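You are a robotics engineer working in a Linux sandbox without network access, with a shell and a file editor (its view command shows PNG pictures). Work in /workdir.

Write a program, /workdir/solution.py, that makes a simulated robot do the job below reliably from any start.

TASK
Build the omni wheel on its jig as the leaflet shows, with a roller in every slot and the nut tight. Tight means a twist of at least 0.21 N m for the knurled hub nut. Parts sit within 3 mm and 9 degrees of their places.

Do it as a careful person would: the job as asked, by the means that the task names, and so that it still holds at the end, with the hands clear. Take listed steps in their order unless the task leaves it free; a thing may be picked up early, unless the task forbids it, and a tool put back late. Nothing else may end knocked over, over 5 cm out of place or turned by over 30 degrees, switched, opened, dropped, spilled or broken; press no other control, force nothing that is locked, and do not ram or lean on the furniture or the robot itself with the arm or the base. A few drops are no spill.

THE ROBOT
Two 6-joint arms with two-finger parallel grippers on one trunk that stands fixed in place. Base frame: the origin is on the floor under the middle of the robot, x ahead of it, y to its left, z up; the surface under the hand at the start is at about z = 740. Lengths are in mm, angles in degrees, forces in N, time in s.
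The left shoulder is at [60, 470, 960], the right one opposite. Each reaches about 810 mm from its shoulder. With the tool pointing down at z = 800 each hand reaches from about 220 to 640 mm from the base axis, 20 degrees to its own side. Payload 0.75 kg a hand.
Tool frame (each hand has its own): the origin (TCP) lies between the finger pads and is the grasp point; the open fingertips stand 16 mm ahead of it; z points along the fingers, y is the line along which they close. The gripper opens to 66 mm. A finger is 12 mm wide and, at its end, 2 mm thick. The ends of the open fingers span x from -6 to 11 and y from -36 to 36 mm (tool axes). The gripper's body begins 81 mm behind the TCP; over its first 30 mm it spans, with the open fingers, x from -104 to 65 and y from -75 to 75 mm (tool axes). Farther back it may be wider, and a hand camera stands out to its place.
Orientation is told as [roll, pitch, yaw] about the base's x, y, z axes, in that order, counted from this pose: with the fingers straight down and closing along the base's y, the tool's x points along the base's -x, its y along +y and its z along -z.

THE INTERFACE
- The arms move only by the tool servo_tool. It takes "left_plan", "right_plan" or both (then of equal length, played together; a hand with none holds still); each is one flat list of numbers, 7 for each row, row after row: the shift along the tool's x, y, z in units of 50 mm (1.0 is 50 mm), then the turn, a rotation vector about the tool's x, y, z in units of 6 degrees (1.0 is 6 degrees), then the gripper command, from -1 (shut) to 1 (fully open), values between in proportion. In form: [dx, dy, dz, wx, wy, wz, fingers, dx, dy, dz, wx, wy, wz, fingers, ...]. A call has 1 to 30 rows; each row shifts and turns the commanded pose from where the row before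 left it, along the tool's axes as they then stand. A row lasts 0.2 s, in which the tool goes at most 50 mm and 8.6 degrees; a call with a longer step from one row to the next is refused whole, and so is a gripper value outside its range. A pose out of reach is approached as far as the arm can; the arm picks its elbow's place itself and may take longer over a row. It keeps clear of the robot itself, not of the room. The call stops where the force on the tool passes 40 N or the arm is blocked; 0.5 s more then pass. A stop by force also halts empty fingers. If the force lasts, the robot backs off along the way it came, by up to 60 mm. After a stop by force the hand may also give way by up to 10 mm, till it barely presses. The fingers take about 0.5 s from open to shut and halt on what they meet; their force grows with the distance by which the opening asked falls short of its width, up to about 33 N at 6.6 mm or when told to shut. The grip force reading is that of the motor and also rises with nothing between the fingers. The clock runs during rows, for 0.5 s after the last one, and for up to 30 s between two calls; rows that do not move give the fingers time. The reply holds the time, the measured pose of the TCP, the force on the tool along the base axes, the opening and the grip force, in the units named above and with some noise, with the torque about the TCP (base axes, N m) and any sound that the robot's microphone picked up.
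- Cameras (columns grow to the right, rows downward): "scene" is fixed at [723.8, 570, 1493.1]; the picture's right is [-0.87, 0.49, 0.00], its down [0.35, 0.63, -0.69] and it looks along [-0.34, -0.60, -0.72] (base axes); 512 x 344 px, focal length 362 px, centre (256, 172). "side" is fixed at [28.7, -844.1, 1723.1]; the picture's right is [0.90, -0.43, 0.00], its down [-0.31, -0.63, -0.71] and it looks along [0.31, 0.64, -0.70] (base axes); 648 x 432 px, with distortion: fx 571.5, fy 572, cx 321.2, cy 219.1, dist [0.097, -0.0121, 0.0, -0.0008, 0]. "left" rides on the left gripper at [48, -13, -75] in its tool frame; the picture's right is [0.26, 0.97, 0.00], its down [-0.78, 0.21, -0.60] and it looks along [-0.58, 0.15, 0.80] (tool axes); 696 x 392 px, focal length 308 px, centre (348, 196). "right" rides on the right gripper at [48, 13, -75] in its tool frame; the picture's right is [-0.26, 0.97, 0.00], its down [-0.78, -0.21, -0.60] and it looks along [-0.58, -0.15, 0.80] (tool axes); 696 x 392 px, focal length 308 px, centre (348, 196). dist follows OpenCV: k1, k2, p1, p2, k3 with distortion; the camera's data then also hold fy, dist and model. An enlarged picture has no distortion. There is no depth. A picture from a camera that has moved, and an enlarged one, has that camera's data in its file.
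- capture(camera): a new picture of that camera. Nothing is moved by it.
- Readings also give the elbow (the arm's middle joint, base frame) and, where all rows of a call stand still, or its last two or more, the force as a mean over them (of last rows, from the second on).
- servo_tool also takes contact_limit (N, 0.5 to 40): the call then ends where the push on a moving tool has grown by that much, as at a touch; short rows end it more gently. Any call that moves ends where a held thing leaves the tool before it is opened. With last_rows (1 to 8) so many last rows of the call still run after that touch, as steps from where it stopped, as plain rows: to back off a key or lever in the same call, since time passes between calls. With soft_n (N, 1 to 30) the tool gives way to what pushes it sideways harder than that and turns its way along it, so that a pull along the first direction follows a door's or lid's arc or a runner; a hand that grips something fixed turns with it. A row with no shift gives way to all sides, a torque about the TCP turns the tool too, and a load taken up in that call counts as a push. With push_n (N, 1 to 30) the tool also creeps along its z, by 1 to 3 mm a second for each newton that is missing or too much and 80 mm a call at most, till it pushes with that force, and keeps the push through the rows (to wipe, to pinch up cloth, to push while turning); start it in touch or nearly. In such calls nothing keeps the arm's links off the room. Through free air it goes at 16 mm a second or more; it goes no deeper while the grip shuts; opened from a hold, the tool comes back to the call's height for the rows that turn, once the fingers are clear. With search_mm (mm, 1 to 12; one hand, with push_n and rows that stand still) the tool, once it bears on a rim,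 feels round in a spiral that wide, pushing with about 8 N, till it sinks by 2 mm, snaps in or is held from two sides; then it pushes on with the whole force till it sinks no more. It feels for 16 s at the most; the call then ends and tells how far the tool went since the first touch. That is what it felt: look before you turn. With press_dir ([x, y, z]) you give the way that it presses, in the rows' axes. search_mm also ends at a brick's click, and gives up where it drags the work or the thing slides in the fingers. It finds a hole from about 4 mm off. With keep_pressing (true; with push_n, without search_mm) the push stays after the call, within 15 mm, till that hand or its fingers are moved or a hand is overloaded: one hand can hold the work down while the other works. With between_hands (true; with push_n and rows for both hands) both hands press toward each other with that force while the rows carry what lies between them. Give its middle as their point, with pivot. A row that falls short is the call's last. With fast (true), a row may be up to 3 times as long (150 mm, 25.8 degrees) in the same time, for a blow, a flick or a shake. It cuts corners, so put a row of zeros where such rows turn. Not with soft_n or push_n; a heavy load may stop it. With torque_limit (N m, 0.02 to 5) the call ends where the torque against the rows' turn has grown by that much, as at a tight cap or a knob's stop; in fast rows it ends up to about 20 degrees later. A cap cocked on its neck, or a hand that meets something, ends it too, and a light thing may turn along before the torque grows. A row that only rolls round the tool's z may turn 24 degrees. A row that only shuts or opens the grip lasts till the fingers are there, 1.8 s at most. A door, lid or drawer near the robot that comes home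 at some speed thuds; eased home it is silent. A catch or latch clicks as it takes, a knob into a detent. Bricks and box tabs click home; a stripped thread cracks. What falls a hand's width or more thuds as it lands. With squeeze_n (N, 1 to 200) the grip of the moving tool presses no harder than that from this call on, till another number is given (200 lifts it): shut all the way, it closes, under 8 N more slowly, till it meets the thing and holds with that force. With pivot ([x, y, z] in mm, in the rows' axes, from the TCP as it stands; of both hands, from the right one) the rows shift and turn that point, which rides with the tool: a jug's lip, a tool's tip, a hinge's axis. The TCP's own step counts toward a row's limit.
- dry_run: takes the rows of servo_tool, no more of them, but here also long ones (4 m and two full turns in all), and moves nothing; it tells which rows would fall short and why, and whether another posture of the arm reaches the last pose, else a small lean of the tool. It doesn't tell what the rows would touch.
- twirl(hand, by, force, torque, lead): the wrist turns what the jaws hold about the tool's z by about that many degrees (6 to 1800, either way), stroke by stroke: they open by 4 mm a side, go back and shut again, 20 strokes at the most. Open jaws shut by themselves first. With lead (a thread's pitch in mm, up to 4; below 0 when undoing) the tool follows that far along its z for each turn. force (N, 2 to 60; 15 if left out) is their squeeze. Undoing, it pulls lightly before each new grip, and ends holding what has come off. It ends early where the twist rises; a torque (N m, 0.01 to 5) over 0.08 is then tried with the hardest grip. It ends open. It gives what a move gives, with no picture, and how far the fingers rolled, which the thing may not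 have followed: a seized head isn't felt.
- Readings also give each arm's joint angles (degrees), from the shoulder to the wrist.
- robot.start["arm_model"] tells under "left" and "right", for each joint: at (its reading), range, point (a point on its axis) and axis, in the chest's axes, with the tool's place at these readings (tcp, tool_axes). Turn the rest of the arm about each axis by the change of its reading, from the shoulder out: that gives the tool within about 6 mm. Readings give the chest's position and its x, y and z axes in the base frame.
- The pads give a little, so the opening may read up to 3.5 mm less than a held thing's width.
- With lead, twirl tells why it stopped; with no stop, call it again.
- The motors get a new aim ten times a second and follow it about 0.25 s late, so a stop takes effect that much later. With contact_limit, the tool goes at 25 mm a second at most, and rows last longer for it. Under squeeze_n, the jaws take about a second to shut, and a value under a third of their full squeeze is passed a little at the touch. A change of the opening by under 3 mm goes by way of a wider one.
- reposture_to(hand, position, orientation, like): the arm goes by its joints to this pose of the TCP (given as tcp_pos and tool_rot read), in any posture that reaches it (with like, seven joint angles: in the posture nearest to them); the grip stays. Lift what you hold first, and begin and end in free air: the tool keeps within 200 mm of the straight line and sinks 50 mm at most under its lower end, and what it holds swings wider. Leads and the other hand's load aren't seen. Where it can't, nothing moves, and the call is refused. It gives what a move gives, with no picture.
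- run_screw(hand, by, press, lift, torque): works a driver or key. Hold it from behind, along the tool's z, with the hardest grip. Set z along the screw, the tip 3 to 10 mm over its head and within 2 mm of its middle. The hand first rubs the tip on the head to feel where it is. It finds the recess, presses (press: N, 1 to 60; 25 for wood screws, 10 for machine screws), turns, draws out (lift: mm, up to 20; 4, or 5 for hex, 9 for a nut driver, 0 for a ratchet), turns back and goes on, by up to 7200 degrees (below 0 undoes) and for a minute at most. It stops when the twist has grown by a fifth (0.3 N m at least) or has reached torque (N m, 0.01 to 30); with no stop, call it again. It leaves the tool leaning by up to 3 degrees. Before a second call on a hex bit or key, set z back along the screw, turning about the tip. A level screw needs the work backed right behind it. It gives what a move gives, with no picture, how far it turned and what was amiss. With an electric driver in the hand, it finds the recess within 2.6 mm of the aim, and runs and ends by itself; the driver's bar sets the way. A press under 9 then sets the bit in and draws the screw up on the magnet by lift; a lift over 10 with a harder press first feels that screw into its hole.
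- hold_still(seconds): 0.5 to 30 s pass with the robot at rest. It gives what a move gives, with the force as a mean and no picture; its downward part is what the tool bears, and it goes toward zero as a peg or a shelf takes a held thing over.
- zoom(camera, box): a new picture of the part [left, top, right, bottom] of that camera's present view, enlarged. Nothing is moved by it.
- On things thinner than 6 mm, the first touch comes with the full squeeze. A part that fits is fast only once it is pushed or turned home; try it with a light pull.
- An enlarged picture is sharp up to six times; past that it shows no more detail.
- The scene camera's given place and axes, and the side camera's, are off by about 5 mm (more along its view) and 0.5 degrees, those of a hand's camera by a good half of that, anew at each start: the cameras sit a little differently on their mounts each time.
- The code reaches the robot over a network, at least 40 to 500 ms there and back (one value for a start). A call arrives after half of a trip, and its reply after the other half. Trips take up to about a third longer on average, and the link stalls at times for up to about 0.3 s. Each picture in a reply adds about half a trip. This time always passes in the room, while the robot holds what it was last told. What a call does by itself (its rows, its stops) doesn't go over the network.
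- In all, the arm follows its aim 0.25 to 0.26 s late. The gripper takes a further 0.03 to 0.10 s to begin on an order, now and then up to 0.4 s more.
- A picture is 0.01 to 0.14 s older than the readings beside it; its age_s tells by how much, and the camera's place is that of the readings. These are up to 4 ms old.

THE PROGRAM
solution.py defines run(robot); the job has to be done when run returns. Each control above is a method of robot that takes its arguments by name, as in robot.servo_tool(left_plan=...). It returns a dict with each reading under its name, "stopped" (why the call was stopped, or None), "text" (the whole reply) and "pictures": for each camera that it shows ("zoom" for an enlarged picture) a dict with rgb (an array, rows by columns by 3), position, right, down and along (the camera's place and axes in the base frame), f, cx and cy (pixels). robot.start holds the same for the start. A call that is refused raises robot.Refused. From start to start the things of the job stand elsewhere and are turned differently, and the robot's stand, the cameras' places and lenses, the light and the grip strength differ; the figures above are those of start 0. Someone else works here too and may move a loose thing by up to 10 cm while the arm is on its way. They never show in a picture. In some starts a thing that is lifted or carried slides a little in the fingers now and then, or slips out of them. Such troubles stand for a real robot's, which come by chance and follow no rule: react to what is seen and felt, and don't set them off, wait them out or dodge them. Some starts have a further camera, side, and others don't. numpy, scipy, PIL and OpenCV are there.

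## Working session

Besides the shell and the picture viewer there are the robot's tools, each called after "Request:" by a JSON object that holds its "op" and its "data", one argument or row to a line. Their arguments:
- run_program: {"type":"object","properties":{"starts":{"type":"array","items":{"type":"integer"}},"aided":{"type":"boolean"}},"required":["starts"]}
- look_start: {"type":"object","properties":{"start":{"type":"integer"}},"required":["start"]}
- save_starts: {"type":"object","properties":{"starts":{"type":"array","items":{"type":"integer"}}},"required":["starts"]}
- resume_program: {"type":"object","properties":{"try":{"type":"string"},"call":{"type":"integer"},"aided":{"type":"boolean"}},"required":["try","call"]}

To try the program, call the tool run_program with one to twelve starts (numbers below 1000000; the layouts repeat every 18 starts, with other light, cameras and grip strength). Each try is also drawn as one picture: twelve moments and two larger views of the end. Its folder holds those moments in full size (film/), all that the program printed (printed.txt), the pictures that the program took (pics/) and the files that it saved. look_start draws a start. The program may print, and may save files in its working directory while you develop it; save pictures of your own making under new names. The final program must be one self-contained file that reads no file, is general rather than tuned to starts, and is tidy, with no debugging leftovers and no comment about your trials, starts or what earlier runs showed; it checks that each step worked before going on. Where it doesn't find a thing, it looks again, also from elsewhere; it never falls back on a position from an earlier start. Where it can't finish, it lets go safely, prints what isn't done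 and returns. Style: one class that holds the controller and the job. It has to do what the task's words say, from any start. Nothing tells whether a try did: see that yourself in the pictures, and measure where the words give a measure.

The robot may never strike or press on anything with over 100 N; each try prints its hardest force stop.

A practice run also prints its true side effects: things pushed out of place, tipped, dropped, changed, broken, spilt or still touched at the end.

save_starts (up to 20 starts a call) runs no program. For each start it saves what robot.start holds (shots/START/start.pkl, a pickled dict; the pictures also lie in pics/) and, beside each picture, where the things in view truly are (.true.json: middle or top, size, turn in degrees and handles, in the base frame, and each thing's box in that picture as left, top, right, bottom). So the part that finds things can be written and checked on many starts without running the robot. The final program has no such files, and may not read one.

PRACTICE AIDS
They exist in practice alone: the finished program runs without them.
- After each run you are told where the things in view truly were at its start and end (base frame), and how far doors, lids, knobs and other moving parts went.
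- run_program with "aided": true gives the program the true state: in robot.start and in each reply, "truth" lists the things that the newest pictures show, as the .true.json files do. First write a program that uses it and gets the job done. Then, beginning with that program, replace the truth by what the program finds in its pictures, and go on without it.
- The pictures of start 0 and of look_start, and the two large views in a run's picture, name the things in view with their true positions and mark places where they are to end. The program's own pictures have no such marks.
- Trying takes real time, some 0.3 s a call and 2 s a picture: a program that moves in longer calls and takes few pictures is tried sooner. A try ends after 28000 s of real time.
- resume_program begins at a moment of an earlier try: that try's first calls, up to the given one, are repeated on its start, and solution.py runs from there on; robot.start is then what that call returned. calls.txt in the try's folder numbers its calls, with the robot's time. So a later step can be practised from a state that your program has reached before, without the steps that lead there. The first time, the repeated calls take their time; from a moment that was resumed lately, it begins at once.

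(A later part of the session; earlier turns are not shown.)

```bash
cd /workdir && ls && wc -l src/*.py && cat src/a_geometry.py src/b_models.py
```

```text
__pycache__
core.py
dbg.py
dev.py
e1.py
e2.py
ed.py
ikfit.py
ikfit2.py
jd.py
kin.py
mock.py
mont.py
nutexp.py
old
parts.py
pics
rep.py
rp
runs
shapefit.py
shots
solution.py
src
start0
t1.py
t10.py
t11.py
t12.py
t13.py
t14.py
t15.py
t16.py
t17.py
t2.py
t3.py
t4.py
t5.py
t6.py
t7.py
t8.py
t9.py
track.py
v
vis.py
  131 src/a_geometry.py
  204 src/b_models.py
  122 src/c_pictures.py
  400 src/d_filter.py
  100 src/e_motion.py
  129 src/f_plan.py
  266 src/g_job.py
  129 src/g_nut.py
   63 src/h_run.py
 1544 total
"""Builds the omni wheel on its jig: hub, slotted plate, rollers, spoked plate, collar and nut.

Models of the parts and of the fingers are fitted to the edges in the pictures. One filter holds
the errors of both arms and of the cameras together with the poses of all parts, so that every
picture also calibrates the arm that took it. While one hand works on the jig, the other watches.
Lengths are in mm and angles in degrees.
"""
import itertools
from types import SimpleNamespace as Record

import cv2
import numpy as np
from numpy.linalg import inv, norm
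from scipy.spatial.transform import Rotation

# ------------------------------------------------------------------------------------- geometry

DOWN = np.diag([-1.0, 1.0, -1.0, 1.0])


def shift(x=0.0, y=0.0, z=0.0):
    offset = np.stack(np.broadcast_arrays(x, y, z), -1)
    pose = np.zeros(offset.shape[:-1] + (4, 4)) + np.eye(4)
    pose[..., :3, 3] = offset
    return pose


def spin(axis, degrees):
    i, j = {'x': (1, 2), 'y': (2, 0), 'z': (0, 1)}[axis]
    angle = np.radians(degrees)
    pose = np.zeros(np.shape(angle) + (4, 4)) + np.eye(4)
    pose[..., i, i] = pose[..., j, j] = np.cos(angle)
    pose[..., j, i], pose[..., i, j] = np.sin(angle), -np.sin(angle)
    return pose


def motion(step):
    """The pose for a shift and a rotation vector."""
    pose = np.eye(4)
    pose[:3, :3], pose[:3, 3] = cv2.Rodrigues(np.radians(step[3:]))[0], step[:3]
    return pose


def step_of(pose):
    return np.r_[pose[:3, 3], np.degrees(Rotation.from_matrix(pose[:3, :3]).as_rotvec())]


def apply(pose, points):
    return np.asarray(points, float) @ pose[:3, :3].T + pose[:3, 3]


def cross(a, b):
    return a[..., [1, 2, 0]] * b[..., [2, 0, 1]] - a[..., [2, 0, 1]] * b[..., [1, 2, 0]]


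def bearing(vector):
    return np.degrees(np.arctan2(vector[..., 1], vector[..., 0]))


def tilt(pose):
    return np.degrees(np.arccos(np.clip(pose[2, 2], -1, 1)))


def wrap(angle, period=360.0):
    return (angle + period / 2) % period - period / 2


def leaning(heading, lean):
    """The tool with its fingers pointing down and, by lean, toward heading."""
    return spin('z', heading) @ spin('y', -np.asarray(lean)) @ DOWN


def combinations(*axes):
    return [grid.ravel() for grid in np.meshgrid(*axes, indexing='ij')]


def slide(start, end, count):
    """Poses on the straight way from start to end, without start."""
    step = step_of(inv(start) @ end)
    return np.array([start @ motion(step * (k + 1) / count) for k in range(count)])


# ------------------------------------------------------------------------------------- the arms

HANDS = ('right', 'left')
OTHER = {'right': 'left', 'left': 'right'}
SHOULDER = {'right': np.array([60.0, -470.0, 0.0]), 'left': np.array([60.0, 470.0, 0.0])}
JOINT_AXES = 'zyyzyz'
LINKS = [shift(), shift(), shift(60, 0, 300), shift(z=300), shift(), shift()]
HAND_LENGTH = 199.5
FULLY_OPEN = 66.0


def joint_frames(shoulder, joints):
    """The frames of the six joints and, last, that of the tool."""
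    frames, pose = [], shift(*shoulder)
    for link, axis, angle in zip(LINKS, JOINT_AXES, np.moveaxis(joints, -1, 0)):
        pose = pose @ link @ spin(axis, angle)
        frames.append(pose)
    return frames + [pose @ shift(z=HAND_LENGTH)]


def joints_for(shoulder, tool):
    """Joint angles with the elbow up; NaN where the pose is out of reach."""
    wrist = tool[..., :3, 3] - HAND_LENGTH * tool[..., :3, 2] - shoulder
    out, up = norm(wrist[..., :2], axis=-1), wrist[..., 2]
    upper, kink = np.hypot(60, 300), np.arctan2(60, 300)
    cosine = (out ** 2 + up ** 2 - upper ** 2 - 300 ** 2) / (600 * upper)
    bend = np.arccos(np.where(np.abs(cosine) < 1, cosine, np.nan))
    lift = np.arctan2(out, up) - np.arctan2(300 * np.sin(bend), upper + 300 * np.cos(bend)) - kink
    arm = [bearing(wrist), np.degrees(lift), np.degrees(bend + kink)]
    rest = spin('y', -arm[1] - arm[2]) @ spin('z', -arm[0]) @ tool
    return np.stack(arm + [bearing(rest[..., :2, 2]),
                           np.degrees(np.arccos(np.clip(rest[..., 2, 2], -1, 1))),
                           bearing(rest[..., 2, :2] * [-1, 1])], -1)


def joint_room(joints):
    """How far a posture is from the joints' ends and from a straight wrist; over 0 is usable."""
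    _, lift, bend, twist, nod, roll = np.moveaxis(joints, -1, 0)
    room = np.min([69.3 - lift, (bend - 20) / 2, (150 - bend) / 2, (nod - 10) / 2, (120 - nod) / 2,
                   (135 - np.abs(twist)) / 6, (168 - np.abs(roll)) / 4], 0)
    return np.nan_to_num(room, nan=-99.0)


def friction_lag(joints, way):
    """By how much the aim of each motor has to lead a joint that moves the given way."""
    load = np.sin(np.radians(joints[1] + 11)) + 0.7 * np.sin(np.radians(joints[1] + joints[2]))
    sag = np.array([0, 0.1 - 1.05 * load, -0.43, 0, -0.17, 0])
    return sag + way * np.array([0.26, 0.55 * load, 0.3, 0.1, 0.1, 0.22])


# ------------------------------------------------------------------------------------- the models

def ring(radius, z, count=32):
    angle = np.arange(count) * 2 * np.pi / count
    return np.c_[radius * np.cos(angle), radius * np.sin(angle), np.full(count, float(z))]


def hexagon(across_flats, z):
    return ring(across_flats / np.sqrt(3), z, 6)


def rectangle(x0, x1, y0, y1, z):
    return np.array([[x0, y0, z], [x1, y0, z], [x1, y1, z], [x0, y1, z]], float)


def loft(rings, hollow=False):
    """Corners and triangles of a skin over counter-clockwise rings that run up its outside."""
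    n, m = len(rings[0]), len(rings)
    faces = []
    for k in range(m if hollow else m - 1):
        low, high = k * n, (k + 1) % m * n
        for i in range(n):
            j = (i + 1) % n
            faces += [(low + i, low + j, high + j), (low + i, high + j, high + i)]
    if not hollow:
        top = (m - 1) * n
        for i in range(1, n - 1):
            faces += [(0, i + 1, i), (top, top + i, top + i + 1)]
    return np.concatenate(rings), np.array(faces)


def lathe(profile, count=32, hollow=False):
    return loft([ring(radius, z, count) for radius, z in profile], hollow)


def prism(profile, hollow=False):
    return loft([hexagon(across_flats, z) for across_flats, z in profile], hollow)


def block(x0, x1, y0, y1, z0, z1):
    return loft([rectangle(x0, x1, y0, y1, z) for z in (z0, z1)])


def placed(pose, solid):
    return apply(pose, solid[0]), solid[1]


def mesh(solids, spacing=3.0):
    """Joins solids, and lists their edges and points spread over their surface."""
    starts = np.cumsum([0] + [len(corners) for corners, _ in solids])
    corners = np.concatenate([corners for corners, _ in solids])
    faces = np.concatenate([faces + start for (_, faces), start in zip(solids, starts)])
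    a, b, c = corners[faces].transpose(1, 0, 2)
    normals = cross(b - a, c - a)
    areas = norm(normals, axis=1) + 1e-12
    normals /= areas[:, None]
    edges = np.sort(np.c_[faces.ravel(), np.roll(faces, -1, 1).ravel()], 1)
    order = np.lexsort(edges.T)
    edges, sides = edges[order][::2], (order // 3).reshape(-1, 2)
    flatness = (normals[sides[:, 0]] * normals[sides[:, 1]]).sum(1)
    bent = flatness < 0.99995
    rng = np.random.default_rng(0)
    chosen = rng.choice(len(faces), int(areas.sum() / 2 / spacing ** 2), p=areas / areas.sum())
    skin = (corners[faces[chosen]] * rng.dirichlet([1, 1, 1], len(chosen))[..., None]).sum(1)
    cloud = np.concatenate([corners, skin])
    cloud = cloud[np.unique(np.round(cloud / spacing * 2), axis=0, return_index=True)[1]]
    middle = (corners.min(0) + corners.max(0)) / 2
    return Record(corners=corners, faces=faces, normals=normals, levels=(normals * a).sum(1),
                  edges=edges[bent], sides=sides[bent], sharp=flatness[bent] < 0.91, skin=skin,
                  cloud=cloud, middle=middle, radius=norm(corners - middle, axis=1).max())


def teeth(solid):
    return [placed(spin('z', 15 + 30 * k), solid) for k in range(12)]


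def slotted_tooth():
    """A tooth whose two posts form the notch for the rollers' pins."""
    sections = [(37, 4.95, 0), (46.5, 4.95, 0), (46.51, 16, 1), (48.4, 16, 1), (49.8, 13.9, 0),
                (49.81, 9.85, 0), (55.79, 9.85, 0), (55.8, 13.9, 0), (57.2, 16, 1), (59, 16, 1)]
    rings = []
    for r, top, chamfered in sections:
        half = 5.43 + 0.268 * (r - 50)
        narrow, shoulder = (half - 1.13, 13.9) if chamfered else (half - 0.01, top - 0.01)
        rings.append(np.array([[r, -half, 0], [r, half, 0], [r, half, shoulder], [r, narrow, top],
                               [r, -narrow, top], [r, -half, shoulder]]))
    return loft(rings)


def spoked_tooth():
    return loft([np.array([[r, -half, 0], [r, half, 0], [r, half, 7.4], [r, -half, 7.4]])
                 for r, half in ((39.8, 2.57), (59, 7.64))])


def roller():
    tyre = lathe([(8.3, -6.8), (9.3, -6), (10, -2), (10, 2), (9.3, 6), (8.3, 6.8)], 24)
    bush, pin = lathe([(4.5, -7), (4.5, 7)], 16), lathe([(2, -11), (2, 11)], 16)
    return [placed(spin('y', 90), solid) for solid in (tyre, bush, pin)]


def finger_pair(width, sections):
    """Both fingers, from sections of z and of the corners' x and y."""
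    rings = [np.array([[x0, y0 + width / 2, z], [x1, y0 + width / 2, z],
                       [x2, y1 + width / 2, z], [x3, y1 + width / 2, z]])
             for z, x0, x1, x2, x3, y0, y1 in sections]
    return [loft(rings), loft([(corners * [1, -1, 1])[[1, 0, 3, 2]] for corners in rings])]


FINGER_END = 16.0
FINGER = [(-72, -23, 23, 23, -23, 4.5, 27), (-45, -30, 30, 30, -30, 4.3, 28),
          (-22, -14.3, 20.5, 15.7, -18, 3.2, 17.7), (FINGER_END, -2.45, 8.5, 7.8, -2.45, 0.05, 1.45)]
PAD = np.array([[x, y, FINGER_END] for y in (-10, 10) for x in (-2.45, 8.5)])
HAND_BODY = [block(-23, 28, -75, 75, -97, -72), block(-40, 12, -22, 22, -130, -97),
             block(38, 66, -27, 27, -94, -71), block(-10, 55, -27, 27, -125, -85),
             block(-120, -40, -22, 22, -133, -90), block(-38, 38, -38, 38, -230, -130)]


def hand_solids(width):
    """The gripper as convex solids; the last two are the fingers' ends."""
    return HAND_BODY + [s for k in range(3) for s in finger_pair(width, FINGER[k:k + 2])]


def pad_model(width):
    """The ends of the fingers, with only the edges of their pads for an outline."""
    model = mesh(finger_pair(width, FINGER[2:]), spacing=20)
    ends = model.corners[model.edges]
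    kept = (model.edges % 4 < 2).all(1) & (ends[..., 2].max(1) > 0)
    model.edges, model.sides, model.sharp = model.edges[kept], model.sides[kept], model.sharp[kept]
    return model


def hull_planes(solid):
    """Rows of normal and level for the planes that bound a convex solid."""
    a, b, c = solid[0][solid[1]].transpose(1, 0, 2)
    normals = cross(b - a, c - a)
    normals = np.unique(np.round(normals / norm(normals, axis=1)[:, None], 3) + 0.0, axis=0)
    return np.c_[normals, (solid[0] @ normals.T).max(0)]


BOARD = 7.7

# period: the turn after which a part looks the same. radius, height and colour: how it shows on the
# table, colour as ranges of log red/green, log blue/green and log brightness against the table's.
# share: how much of its outline has to be found. width: what the fingers close on.
KINDS = {
    'jig': Record(
        solids=[block(-75, 75, -75, 75, 0, BOARD),
                prism([(68, BOARD), (68, 17.3), (30.9, 17.3), (28.7, 15.5), (28.7, BOARD)], hollow=True)],
        period=180, radius=36, height=15, colour=[(0.25, 9), (-9, -0.05), (-0.9, 9)], share=0.6),
    'slotted plate': Record(
        solids=[lathe([(40, 0), (40, 4)], 48), *teeth(slotted_tooth()),
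                prism([(29.2, 4), (29.2, 16), (16.75, 16), (16.75, 4)], hollow=True)],
        period=60, radius=52, height=8, colour=[(-9, -0.2), (0.6, 9), (-9, 9)], share=0.25, width=29.2),
    'spoked plate': Record(
        solids=[lathe([(40, 3.3), (40, 7.4)], 48), *teeth(spoked_tooth()),
                lathe([(16, 7.4), (16, 19.5), (9.9, 19.5), (9.9, 7.4)], hollow=True)],
        period=30, radius=48, height=8, colour=[(-9, 0.02), (0.12, 0.7), (-0.3, 9)], share=0.45, width=32),
    'hub': Record(
        solids=[prism([(28, 0), (28, 9.4)]), prism([(16, 9.4), (16, 40.7), (10.3, 45.5)]),
                lathe([(3.9, 45.5), (3.9, 65.8), (3, 66.5)], 20)],
        period=60, radius=15, height=9, colour=[(-9, 0.06), (0.06, 0.7), (-1.2, 9)], share=0.53, width=16),
    'collar': Record(
        solids=[lathe([(15, 0), (15, 7.5), (14.5, 8), (5, 8), (4.5, 7.5), (4.5, 0)], hollow=True)],
        period=0, radius=15, height=6, colour=[(0.5, 9), (-0.3, 9), (-9, 9)], share=0.5, width=30),
    'nut': Record(
        solids=[lathe([(15, 4), (15, 14), (4.4, 14), (4.4, 4)], hollow=True)],
        period=0, radius=15, height=12, colour=[(-0.1, 0.45), (-9, -0.3), (-9, 9)], share=0.4, width=30),
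    'roller': Record(
        solids=roller(),
        period=180, radius=10, height=16, colour=[(-9, 0.3), (-9, 0.7), (-9, -0.9)], share=0.45, width=20),
}
BARE_TABLE = [(-0.2, 0.3), (-0.35, 0.16), (-1.0, 9)]
ROLLERS = [f'roller {k + 1}' for k in range(12)]
NAMES = {kind: ROLLERS if kind == 'roller' else [kind] for kind in KINDS}
PARTS = sum(NAMES.values(), [])


def turns_of(kind):
    """The turns that leave a part as it was."""
    if kind == 'roller':
        flip, roll = combinations([0, 180], np.arange(-44, 45, 4))
        return spin('z', flip) @ spin('x', roll)
    return spin('z', np.arange(0, 360, KINDS[kind].period or 10))


def grasps_of(kind, drop):
    """The tool's poses against a held part; one that is to drop into its seat is held less deep."""
    if kind == 'roller':
        lean, side = combinations(np.arange(-40, 45, 4), [-1, 0, 1]) if drop else (np.arange(-32, 41, 8), None)
        across = 3 + 2.5 * (side if drop else np.clip(lean / 30, -1, 1))
        overhang = np.maximum(*np.subtract.outer(PAD[:2, 0], across) * np.sin(np.radians(lean)))
        depth = (4 - overhang) / np.cos(np.radians(lean)) - drop / 8
        return (leaning(0, lean) @ shift(-across, 0, depth - FINGER_END))[depth > 1.5]
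    across, height = {'hub': (3, 22), 'slotted plate': (3, 9.5), 'spoked plate': (6.5, 11),
                      'collar': (7.5, 2.3), 'nut': (5.5, 4.5)}[kind]
    leans = [42, 46] if kind == 'nut' else np.arange(24, 57, 4)
    return shift(z=height) @ leaning(0, leans) @ shift(-across, 0, -FINGER_END)


def backed_off(tool, distance):
    """The tool drawn back between its pads, as steeply upward as they allow."""
    way = np.array([0, 0, 1]) - tool[2, 1] * tool[:3, 1]
    return shift(*distance * way / norm(way)) @ tool
```

```bash
cd /workdir && cat src/c_pictures.py src/d_filter.py
```

```text
# ------------------------------------------------------------------------------------- pictures

def camera_pose(shot):
    u, _, v = np.linalg.svd(np.array([shot['right'], shot['down'], shot['along']], float).T)
    pose = shift(*shot['position'])
    pose[:3, :3] = u @ v
    return pose


def picture_from(shot, camera):
    rgb = np.asarray(shot['rgb'])
    tones = cv2.GaussianBlur(np.sqrt(rgb.astype(np.float32) + 4) * 16, (0, 0), 0.7)
    colours = 2 * np.log(tones) @ np.float32([[1, 0, 1 / 3], [-1, -1, 1 / 3], [0, 1, 1 / 3]])
    return Record(camera=camera, rgb=rgb, tones=tones, colours=colours, grain=None, f=shot['f'],
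                  size=np.array(rgb.shape[1::-1]), centre=np.array([shot['cx'], shot['cy']]) - 0.5)


def project(picture, points):
    return points[..., :2] / np.maximum(points[..., 2:], 1.0) * picture.f + picture.centre


def in_frame(picture, pixels, margin=3):
    return ((pixels > margin) & (pixels < picture.size - 1 - margin)).all(-1)


def lookup(image, pixels):
    pixels = pixels.astype(np.float32)
    return cv2.remap(image, pixels[..., 0], pixels[..., 1], cv2.INTER_LINEAR,
                     borderMode=cv2.BORDER_REPLICATE)


def hidden(points, scene):
    """Which points lie behind a mesh of the scene; all is in the camera's frame."""
    behind = np.zeros(len(points), bool)
    ranges = norm(points, axis=1)
    probes = (points * (1 - 0.25 / ranges)[:, None]).astype(np.float32)
    for model, pose in scene:
        near = norm(cross(points, apply(pose, model.middle)), axis=1) < model.radius * ranges
        near = np.flatnonzero(near & ~behind)
        if not len(near):
            continue
        facing = model.normals @ inv(pose)[:3, 3] - model.levels > 1e-3
        a, b, c = apply(pose, model.corners)[model.faces[facing]].transpose(1, 0, 2)
        volume = (a * cross(b, c)).sum(1)
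        solid = np.abs(volume) > 1e-6
        u, v, w = [probes[near] @ (cross(p, q)[solid].T / volume[solid]).astype(np.float32)
                   for p, q in ((b, c), (c, a), (a, b))]
        behind[near] = ((np.minimum(np.minimum(u, v), w) > 0) & (u + v + w > 1)).any(1)
    return behind


def outline(picture, model, pose, scene, count=500):
    """Points on the model's visible edges, and the edges' normals in the picture."""
    facing = (model.normals @ inv(pose)[:3, 3] - model.levels > 0)[model.sides]
    ends = model.corners[model.edges[(facing[:, 0] != facing[:, 1]) | (facing[:, 0] & model.sharp)]]
    ends = ends[(apply(pose, ends)[..., 2] > 20).all(1)]
    along = np.diff(project(picture, apply(pose, ends)), axis=1)[:, 0]
    lengths = norm(along, axis=1)
    marks = np.r_[0, np.cumsum(lengths)]
    stride = max(4.0, marks[-1] / (3 * count))
    at = np.arange(stride / 2, marks[-1], stride)
    edge = np.searchsorted(marks, at) - 1
    share = ((at - marks[edge]) / lengths[edge])[:, None]
    points = ends[edge, 0] * (1 - share) + ends[edge, 1] * share
    seen = in_frame(picture, project(picture, apply(pose, points)))
    seen[seen] = ~hidden(apply(pose, points[seen]), scene)
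    return points[seen], (along[edge] / lengths[edge, None])[seen][:, ::-1] * [-1, 1]


def edge_peaks(picture, pixels, normals, reach):
    """Offsets and strengths of the four strongest edges that cross each normal."""
    steps = np.arange(-reach - 1, reach + 1.01, 0.5)
    lines = pixels[:, None] + steps[:, None] * normals[:, None]
    tangents = normals[:, None, ::-1] * [-1, 1]
    left, middle, right = [lookup(picture.tones, lines + k * tangents) for k in (-1.5, 0, 1.5)]
    tones = (left + middle + right) / 3
    slope = norm(tones[:, 2:] - tones[:, :-2], axis=2)
    before, here, after = slope[:, :-2], slope[:, 1:-1], slope[:, 2:]
    aslant = norm(right - left, axis=2)[:, 2:-2] > 1.6 * here
    strengths = np.where((here >= before) & (here > after) & (here > 2.5) & ~aslant, here, 0)
    offsets = steps[2:-2] + 0.25 * (before - after) / np.minimum(before - 2 * here + after, -1e-6)
    best = np.argsort(-strengths, 1)[:, :4]
    return np.take_along_axis(offsets, best, 1), np.take_along_axis(strengths, best, 1)


def best_shift(picture, pixels, normals, spread):
    """The shift that lays an outline best on edges of its direction, given the shift's spread."""
    if picture.grain is None:
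        tones = cv2.GaussianBlur(picture.tones, (0, 0), 1.5)
        dx, dy = cv2.Sobel(tones, cv2.CV_32F, 1, 0) / 8, cv2.Sobel(tones, cv2.CV_32F, 0, 1) / 8
        xx, yy, xy = (dx * dx).sum(2), (dy * dy).sum(2), (dx * dy).sum(2)
        picture.grain = [cv2.GaussianBlur(part / (xx + yy + 16), (0, 0), 1.5)
                         for part in (xx - yy, 2 * xy)]
    reach = int(min(3.5 * np.sqrt(np.diag(spread).max()), 200)) + 1
    side = 2 * reach + 1
    cosines, sines = [np.pad(part, reach) for part in picture.grain]
    score = np.zeros((side, side), np.float32)
    for (u, v), (nx, ny) in zip(np.round(pixels).astype(int), normals.astype(np.float32)):
        score += (nx * nx - ny * ny) * cosines[v:v + side, u:u + side]
        score += 2 * nx * ny * sines[v:v + side, u:u + side]
    shifts = np.stack(np.meshgrid(*[np.arange(-reach, reach + 1)] * 2), -1).reshape(-1, 2)
    score = score.ravel() / len(pixels) * (1 - 0.025 * ((shifts @ inv(spread)) * shifts).sum(1)).clip(0)
    return shifts[score.argmax()], score.max()


def likeness(colours, ranges):
    """How well colours lie within the ranges, from 0 to 1."""
    low, high = np.transpose(ranges)
    inside = np.minimum(colours - low, high - colours) / [0.08, 0.08, 0.3]
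    return np.clip(inside.min(-1) + 0.5, 0, 1).astype(np.float32)


def blobs(image, background, radius):
    """Rows and columns of the round patches of image that lie on background, the clearest first."""
    offsets = np.arange(-int(1.9 * radius), int(1.9 * radius) + 1)
    distance = np.hypot(*np.meshgrid(offsets, offsets)) / radius
    inner, outer = distance < 0.9, (distance > 1.4) & (distance < 1.9)
    score = cv2.filter2D(image, -1, inner / inner.sum()) * cv2.filter2D(background, -1, outer / outer.sum()) ** 2
    peaks = np.argwhere((score > 0.2) & (score == cv2.dilate(score, (distance < 1.5).astype(np.uint8))))
    return peaks[np.argsort(-score[tuple(peaks.T)])]


# ------------------------------------------------------------------------------------- the robot

TABLE_HEIGHT = 740.0
ROLLER_HEIGHT = 16.0
GRID = 2.0
TABLE_GRID = np.stack(np.meshgrid(np.arange(220, 760, GRID), np.arange(-520, 520, GRID), [0]), -1)[:, :, 0]
ARM_SPREAD = np.array([1.2, 1.5, 1.5, 2.5, 2.0, 2.5])
HAND_SPREAD = np.array([0.7, 0.7, 0.7, 0.22, 0.22, 0.22])
RELUCTANCE = np.array([0.04, 0.12, 0.15, 0.16, 0.12, 0.24])
KEENNESS = np.array([0.025, 0.03, 0.05, 0.08, 0.06, 0.12])
JOINT_STRIDE = np.array([3.0, 3.0, 4.0, 7.0, 7.0, 8.0])
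FINGERTIP = (3, 0, 12)
SIDE = {'right': 1, 'left': -1}
SURVEY = [(290, 150, 1030, 10, 5), (400, 260, 1000, 15, 5), (470, 130, 1000, 15, 18)]
LAST_TURN, TWIST = 35.0, 0.3
SEARCH = [(440, 110, 930, 50, 10), (520, 300, 950, 35, 5), (330, 400, 960, -10, 0), (270, 220, 950, 30, -15)]
HOVER, NEARLY, LIFT = 40.0, 14.0, 25.0
GAPS_TO_TAKE, GAP_TO_LET_GO = (7.0, 4.0), 3.0
SQUEEZE, HARDEST, PAD_GIVE = 15.0, 200.0, 0.9
STUD_TOP = 75.5
NUT_START, NUT_HOME, NUT_PARTING, PITCH = 61.5, 54.3, 40.0, 1.25
TURNING_GRASPS = shift(x=8) @ leaning(0, [42, 44, 46, 48, 50]) @ shift(-8.5, 0, -FINGER_END)
PLAY = {'jig': np.zeros(6), 'hub': [0.1, 0.1, 0.05, 0.2, 0.2, 0.4], 'slotted plate': [0.15, 0.15, 0.15, 0.4, 0.4, 1],
        'spoked plate': [0.15, 0.15, 0.15, 0.4, 0.4, 1]}
RACK_PATCH = np.array([[x, y, 9.0] for x in range(-33, 34, 3) for y in range(-33, 34, 3) if np.hypot(x, y) < 35])


def view_from(hand, x, y, z, heading, lean):
    return shift(x, -y * SIDE[hand], z) @ leaning(heading * SIDE[hand], lean)


def seat_for(kind, parent, pose, gates, within, hand=None):
    """gates are the heights above the seat at which the part has to pass a rim within so much."""
    return Record(label=kind, kind=kind, parent=parent, pose=pose, gates=gates, within=within, hand=hand)


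def slot_at(azimuth, hand):
    slot = seat_for('roller', 'slotted plate', None, [11], 0.9, hand)
    slot.label, slot.azimuth = f'roller at {azimuth} degrees', azimuth
    return slot


def drops_for(seat):
    """The heights from which a part may be let fall into its seat, where the fingers have no room."""
    return (0.0, 2.0, 4.0, 6.0) if seat.kind == 'roller' else (0.0,)


SEATS = [
    seat_for('hub', 'jig', shift(z=9), [8.3], 0.6),
    seat_for('slotted plate', 'hub', shift(z=10), [56.5, 35], 1.0),
    slot_at(0, None),
    *[slot_at(azimuth, 'right') for azimuth in (-30, -60, -90)],
    *[slot_at(azimuth, 'left') for azimuth in (30, 60, 90, 120, 150)],
    *[slot_at(azimuth, 'right') for azimuth in (240, 210)],
    slot_at(180, None),
    seat_for('spoked plate', 'slotted plate', shift(z=16.3), [40.2, 6], 1.0),
    seat_for('collar', 'hub', shift(z=46.2), [20.3], 0.6),
    seat_for('nut', 'hub', shift(z=NUT_START), [5], 0.6),
]


class WheelBuilder:
    """The controller of both arms, the estimate of the scene, and the job."""

    Setback = type('Setback', (Exception,), {'__doc__': 'A step did not work and may be tried anew.'})

    def __init__(self, robot):
        self.robot = robot
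        self.models = {kind: mesh(about.solids) for kind, about in KINDS.items()}
        self.frames, self.state, self.cov = {}, np.zeros(0), np.zeros((0, 0))
        self.things, self.arms, self.lenses, self.table_colour = {}, {}, {}, {}
        self.racks, self.homes, self.lost = {}, {}, []
        self.seated, self.tight, self.turner = {}, False, HANDS[0]
        start = robot.start
        for hand in HANDS:
            shoulder = np.round(start['chest position']) + SHOULDER[hand]
            tool = self.read_tool(start, hand)
            self.arms[hand] = Record(
                shoulder=shoulder, joints=joints_for(shoulder, tool), aim=tool, way=np.zeros(6),
                trim=np.zeros((3, 6)), held_up=np.zeros(6), wish=np.zeros(6), grip=1.0, plan=None, width=start[hand + '_width'],
                mount=inv(tool) @ camera_pose(start['pictures'][hand]))
            shot = picture_from(start['pictures'][hand], hand)
            self.lenses[hand] = Record(f=shot.f, size=shot.size, centre=shot.centre)
            self.attach(hand + ' arm', None, shift(), ARM_SPREAD)
            self.attach(hand, hand + ' arm', shift(), HAND_SPREAD)
            self.attach(hand + ' camera', hand, self.arms[hand].mount, [3, 3, 4.5, 0.35, 0.35, 0.35])
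        self.attach('table', None, shift(500, 0, TABLE_HEIGHT), [0, 0, 4, 0.2, 0.2, 0], rest=shift(x=-500))
        for name in PARTS:
            self.attach(name, 'table', shift(), np.zeros(6))
        self.update_poses()

    def log(self, *words, pictures=(), names=()):
        pass

    # --------------------------------------------------------------------------------- the filter

    def attach(self, name, parent, pivot, spread, rest=shift()):
        """Starts a frame's estimate anew: parent, then pivot, then an unknown motion, then rest."""
        if name in self.frames:
            at = self.frames[name].at
        else:
            at = slice(len(self.state), len(self.state) + 6)
            self.state, self.cov = np.pad(self.state, (0, 6)), np.pad(self.cov, (0, 6))
        self.frames[name] = Record(parent=parent, pivot=pivot, rest=rest, at=at)
        self.state[at] = self.cov[at, :] = self.cov[:, at] = 0
        self.cov[at, at] = np.diag(np.maximum(spread, 0.02) ** 2)

    def loosen(self, name, spread):
        """Allows for a thing having moved by about so much."""
        at = self.frames[name].at
        self.cov[at, at] += np.diag(np.square(spread))

    def update_poses(self):
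        """Each frame's pose, and how it shifts and turns about the origin with the state."""
        self.pose, self.lever = {None: shift()}, {None: np.zeros((6, len(self.state)))}

        def visit(name):
            if name in self.pose:
                return
            frame = self.frames[name]
            visit(frame.parent)
            lever = self.lever[frame.parent].copy()
            if name.endswith(' arm'):
                arm = self.arms[name.split()[0]]
                *joints, pose = joint_frames(arm.shoulder, arm.joints + self.state[frame.at])
                axes = np.radians([f[:3, 'xyz'.index(axis)] for f, axis in zip(joints, JOINT_AXES)])
                lever[:, frame.at] = np.c_[cross(np.array(joints)[:, :3, 3], axes), axes].T
            else:
                pivot = self.pose[frame.parent] @ frame.pivot
                moved = pivot @ motion(self.state[frame.at])
                axes = np.radians(pivot[:3, :3].T)
                lever[:3, frame.at] = np.hstack([pivot[:3, :3], cross(moved[:3, 3], axes).T])
                lever[3:, frame.at][:, 3:] = axes.T
                pose = moved @ frame.rest
            self.pose[name], self.lever[name] = pose, lever

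        for name in self.frames:
            if name in self.things or name not in PARTS:
                visit(name)

    def relative_lever(self, name, other):
        """How name moves against other with the state: the shift of its origin, and its turn."""
        lever = self.lever[name] - self.lever[other]
        lever[:3] += cross(lever[3:].T, self.pose[name][:3, 3]).T
        return lever

    def doubt(self, name, other):
        """The largest standard deviation of name's place against other."""
        lever = self.relative_lever(name, other)[:3]
        return np.sqrt(np.linalg.eigvalsh(lever @ self.cov @ lever.T).max())

    def snapshot(self):
        return [part.copy() for part in (self.state, self.cov, self.frames, self.things)]

    def restore(self, snapshot):
        self.state, self.cov, self.frames, self.things = [part.copy() for part in snapshot]
        self.update_poses()

    def set_joints(self, hand, tool):
        """Takes a new reading; the part of the hand's error that is local fades as the arm moves."""
        arm, at = self.arms[hand], self.frames[hand].at
        joints = joints_for(arm.shoulder, tool)
        turned = np.abs(joints - arm.joints).max()
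        keep = np.exp(-turned / 50 - 0.04 * min(turned / 0.5, 1))
        arm.joints = joints
        self.state[at] *= keep
        self.cov[at, :] *= keep
        self.cov[:, at] *= keep
        self.cov[at, at] += np.diag(HAND_SPREAD ** 2) * (1 - keep ** 2)

    # --------------------------------------------------------------------------------- looking

    def look(self, camera, point=None, radius=0.0):
        """A picture enlarged on a ball about point, or of the whole view."""
        lens = self.lenses[camera]
        low, size = np.zeros(2), lens.size.astype(float)
        if point is not None:
            local = apply(inv(self.pose[camera + ' camera']), point)
            size = size * np.clip(2 * radius * lens.f / max(local[2], 30) / size[1], 1 / 5.5, 1)
            low = np.clip(project(lens, local) - size / 2, 0, lens.size - size)
        box = [int(round(value)) for value in (*low, *(low + size))]
        shot = self.robot.zoom(camera=camera, box=box)['pictures']['zoom']
        self.set_joints(camera, camera_pose(shot) @ inv(self.arms[camera].mount))
        self.update_poses()
        return picture_from(shot, camera)

    def model_of(self, name):
        if name in HANDS:
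            return pad_model(self.arms[name].width)
        return self.models[self.things[name]]

    def scene_for(self, picture):
        """All that may hide something, in the camera's frame."""
        view = inv(self.pose[picture.camera + ' camera'])
        scene = [(self.model_of(name), view @ self.pose[name]) for name in self.things]
        for hand, arm in self.arms.items():
            solids = hand_solids(arm.width)[len(HAND_BODY) * (hand == picture.camera):]
            scene.append((mesh(solids, spacing=50), view @ self.pose[hand]))
        return scene

    def trace(self, pictures, names, count=500):
        """The outlines that the named things should show in the pictures."""
        traces = []
        for picture in pictures:
            scene, view = self.scene_for(picture), inv(self.pose[picture.camera + ' camera'])
            for name in names:
                points, normals = outline(picture, self.model_of(name), view @ self.pose[name], scene, count)
                if len(points) >= 8:
                    traces.append(Record(picture=picture, name=name, points=points, normals=normals))
        return traces

    def pixels_of(self, trace, normals):
        """Where the points show, and how far they go along normals as their thing moves."""
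        camera, pose = self.pose[trace.picture.camera + ' camera'], self.pose[trace.name]
        world = apply(pose, trace.points)
        local = apply(inv(camera), world)
        slope = np.c_[normals, -(normals * local[:, :2]).sum(1) / local[:, 2]]
        slope = slope * (trace.picture.f / local[:, 2:]) @ camera[:3, :3].T
        return project(trace.picture, local), np.c_[slope, cross(world - pose[:3, 3], slope)]

    def absorb(self, prior, findings):
        """One step of the filter; findings are (trace, slopes, misses, weights)."""
        state, information = prior
        pull, information = information @ (state - self.state), information.copy()
        for trace, slopes, misses, weights in findings:
            camera = trace.picture.camera + ' camera'
            sight = self.pose[trace.name][:3, 3] - self.pose[camera][:3, 3]
            size = 25 if trace.name in HANDS else self.model_of(trace.name).radius
            slack = np.hypot(0.1, 0.4 * norm(sight) / trace.picture.f)
            floor = np.diag([slack ** 2] * 3 + [(1.2 * slack / size) ** 2] * 3)
            floor[:3, :3] += np.outer(sight, sight) * (slack / size) ** 2
            normal = slopes.T @ (slopes * weights[:, None])
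            damping = inv(np.eye(6) + normal @ floor)
            lever = self.relative_lever(trace.name, camera)
            information += lever.T @ damping @ normal @ lever
            pull += lever.T @ damping @ slopes.T @ (weights * misses)
        cov = inv(information)
        self.cov = (cov + cov.T) / 2
        self.state = self.state + self.cov @ pull
        self.update_poses()

    def fit(self, pictures, names, near=50.0, rough=0.0):
        """Fits the named things to the pictures' edges; gives the share of each outline found.

        The things are sought within about near, and their edges from rough away, both in mm.
        """
        self.update_poses()
        prior, goals = (self.state.copy(), inv(self.cov)), []
        for name in names:
            for picture in pictures:
                goals += self.seek(picture, name, near)
                for _ in range(2 * bool(goals)):
                    self.absorb(prior, [self.goal_finding(*goal) for goal in goals])
        shares = {}
        rounds = [(4, rough * 0.72 ** k) for k in range(4 * (rough > 0))] + [(4 * 0.72 ** k, 0) for k in range(6)]
        for k, (pixel_spread, true_spread) in enumerate(rounds):
            if k % 2 == 0:
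                traces = self.trace(pictures, names, 150 if true_spread else 400)
            findings, hits = [], {name: [] for name in names}
            for trace in traces:
                pixels, slopes = self.pixels_of(trace, trace.normals)
                spread = max(pixel_spread, true_spread * norm(slopes[0, :3]))
                offsets, strengths = edge_peaks(trace.picture, pixels, trace.normals, int(3 * spread + 2))
                odds = np.minimum(strengths, 25) * np.exp(-0.5 * (offsets / (1.5 * spread)) ** 2)
                best = np.arange(len(odds)), odds.argmax(1)
                misses = offsets[best]
                weights = odds[best] / (odds.sum(1) + 3) / (spread ** 2 + misses ** 2) / 4
                findings.append((trace, slopes, misses, weights))
                hits[trace.name] += list((np.abs(misses) < 1.2) & (strengths[best] > 0))
            self.absorb(prior, findings)
            shares = {name: np.sum(hit) / max(len(hit), 30) for name, hit in hits.items()}
        return shares

    def seek(self, picture, name, near):
        """Where in the picture a thing is, if that is too uncertain for a direct fit."""
        goals = []
        for trace in self.trace([picture], [name], count=120):
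            count = len(trace.points)
            slopes = [self.pixels_of(trace, np.tile(axis, (count, 1)))[1].mean(0) for axis in np.eye(2)]
            lever = np.array(slopes) @ self.relative_lever(name, picture.camera + ' camera')
            limit = np.array(slopes)[:, :3] @ np.array(slopes)[:, :3].T * near ** 2
            spread = inv(inv(lever @ self.cov @ lever.T + np.eye(2)) + inv(limit))
            if np.diag(spread).max() > 3 ** 2:
                pixels = self.pixels_of(trace, trace.normals)[0]
                goals.append((trace, pixels + best_shift(picture, pixels, trace.normals, spread)[0]))
        return goals

    def goal_finding(self, trace, goal):
        count = len(goal)
        across, down = [self.pixels_of(trace, np.tile(axis, (count, 1))) for axis in np.eye(2)]
        return trace, np.r_[across[1], down[1]], (goal - across[0]).T.ravel(), np.full(2 * count, 0.25 / count)

    # --------------------------------------------------------------------------------- finding

    def on_table(self, name):
        return inv(self.pose['table']) @ self.pose[name]

    def is_loose(self, name):
        return name != 'jig' and self.frames[name].parent == 'table'

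    def is_astray(self, name):
        """Whether a part lies on the wheel but not in its place."""
        return self.frames[name].parent in PARTS + ['jig'] and name not in self.seated.values()

    def forget(self, name):
        self.lost.append(self.pose[name][:3, 3])
        del self.things[name]
        self.update_poses()

    def table_view(self, picture, height):
        """The picture's colours as seen from above, and where it has any."""
        view = inv(self.pose[picture.camera + ' camera']) @ self.pose['table']
        pixels = project(picture, apply(view, TABLE_GRID + [0, 0, height]))
        return lookup(picture.colours, pixels), in_frame(picture, pixels)

    def learn_table_colour(self, picture):
        colours, seen = self.table_view(picture, 0)
        colours = colours[seen & (np.abs(TABLE_GRID - [500, 0, 0]) < [200, 400, 1]).all(-1)]
        self.table_colour[picture.camera] = np.median(colours[colours[:, 2] > np.percentile(colours[:, 2], 80) - 0.6], 0)

    def spots(self, picture, kind):
        """Places that have a kind's colour, with bare table round them and no known thing on them."""
        about = KINDS[kind]
        colours, seen = self.table_view(picture, about.height)
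        colours = colours - self.table_colour[picture.camera]
        peaks = blobs(likeness(colours, about.colour) * seen, likeness(colours, BARE_TABLE) * seen, about.radius / GRID)
        spots = TABLE_GRID[tuple(peaks.T)] + [0, 0, about.height]
        view = inv(self.pose[picture.camera + ' camera']) @ self.pose['table']
        return [spot for spot in spots[~hidden(apply(view, spots), self.scene_for(picture))]
                if all(norm((self.on_table(name)[:3, 3] - spot)[:2]) > KINDS[known].radius + about.radius
                       for name, known in self.things.items() if self.is_loose(name))]

    def shows(self, picture, name):
        """How much of a thing should be in view, and how much of that has its colour."""
        model, pose = self.model_of(name), inv(self.pose[picture.camera + ' camera']) @ self.pose[name]
        points = apply(pose, model.skin[:400])
        points = points[~hidden(points, [(model, pose)])]
        seen = in_frame(picture, project(picture, points))
        if seen.any():
            seen[seen] = ~hidden(points[seen], self.scene_for(picture))
        if not seen.any():
            return 0.0, 0.0
        colours = lookup(picture.colours, project(picture, points[None, seen])) - self.table_colour[picture.camera]
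        return seen.mean(), likeness(colours, KINDS[self.things[name]].colour).mean()

    def best_fit(self, pictures, name, parent, poses, spread, others=(), **options):
        """Fits a thing from each of the poses in turn, keeps the best fit and gives its share."""
        before, fits = self.snapshot(), []
        for pose in poses:
            self.restore(before)
            self.attach(name, parent, pose, spread)
            fits.append((self.fit(pictures, [*others, name], **options)[name], self.snapshot()))
        share, best = max(fits, key=lambda fit: fit[0])
        self.restore(best)
        return share

    def recognise(self, picture, name, kind, spot):
        """Adds a thing to the known ones if its model fits the picture at that spot."""
        before, period = self.snapshot(), KINDS[kind].period
        self.things[name] = kind
        yaws = np.arange(0, max(period, 1), 45 if kind == 'roller' else 15)
        height, rise = (ROLLER_HEIGHT - 1, 3) if kind == 'roller' else (0, 0)
        poses = shift(*spot[:2], height) @ spin('z', yaws)
        share = self.best_fit([picture], name, 'table', poses, [200, 200, rise, 0, 0, period / len(yaws)], near=4)
        seen, coloured = self.shows(picture, name)
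        self.log('recognise', name, spot[:2], share, seen, coloured)
        if share > KINDS[kind].share and (seen > 0.7 and coloured > 0.4 or kind == 'jig' and seen > 0.5):
            return True
        self.restore(before)
        return False

    def review(self, picture):
        """Brings the estimate in line with a wide picture: what has gone is dropped, what is new is added."""
        self.learn_table_colour(picture)
        seen = {name: self.shows(picture, name)[0] for name in self.things}
        names = sorted((name for name in seen if seen[name] > 0.3), key=lambda name: -self.model_of(name).radius)
        fingers = [picture.camera]
        before = self.snapshot()
        shares = self.fit([picture], fingers + names)
        doubtful = [name for name in names if shares[name] < 0.6 * KINDS[self.things[name]].share]
        if doubtful:
            gone = [name for name in doubtful if self.is_loose(name) and self.has_gone(picture, name)]
            self.restore(before)
            for name in gone:
                del self.things[name]
            self.fit([picture], fingers + [name for name in names if name not in doubtful])
        for kind in KINDS:
            for spot in self.spots(picture, kind)[:2 + len(NAMES[kind])] if self.missing(kind) else ():
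                if self.missing(kind):
                    self.recognise(picture, self.missing(kind)[0], kind, spot)
        return shares

    def has_gone(self, picture, name):
        seen, coloured = self.shows(picture, name)
        return seen > 0.7 and coloured < 0.3

    def missing(self, kind):
        return [name for name in NAMES[kind] if name not in self.things]
```

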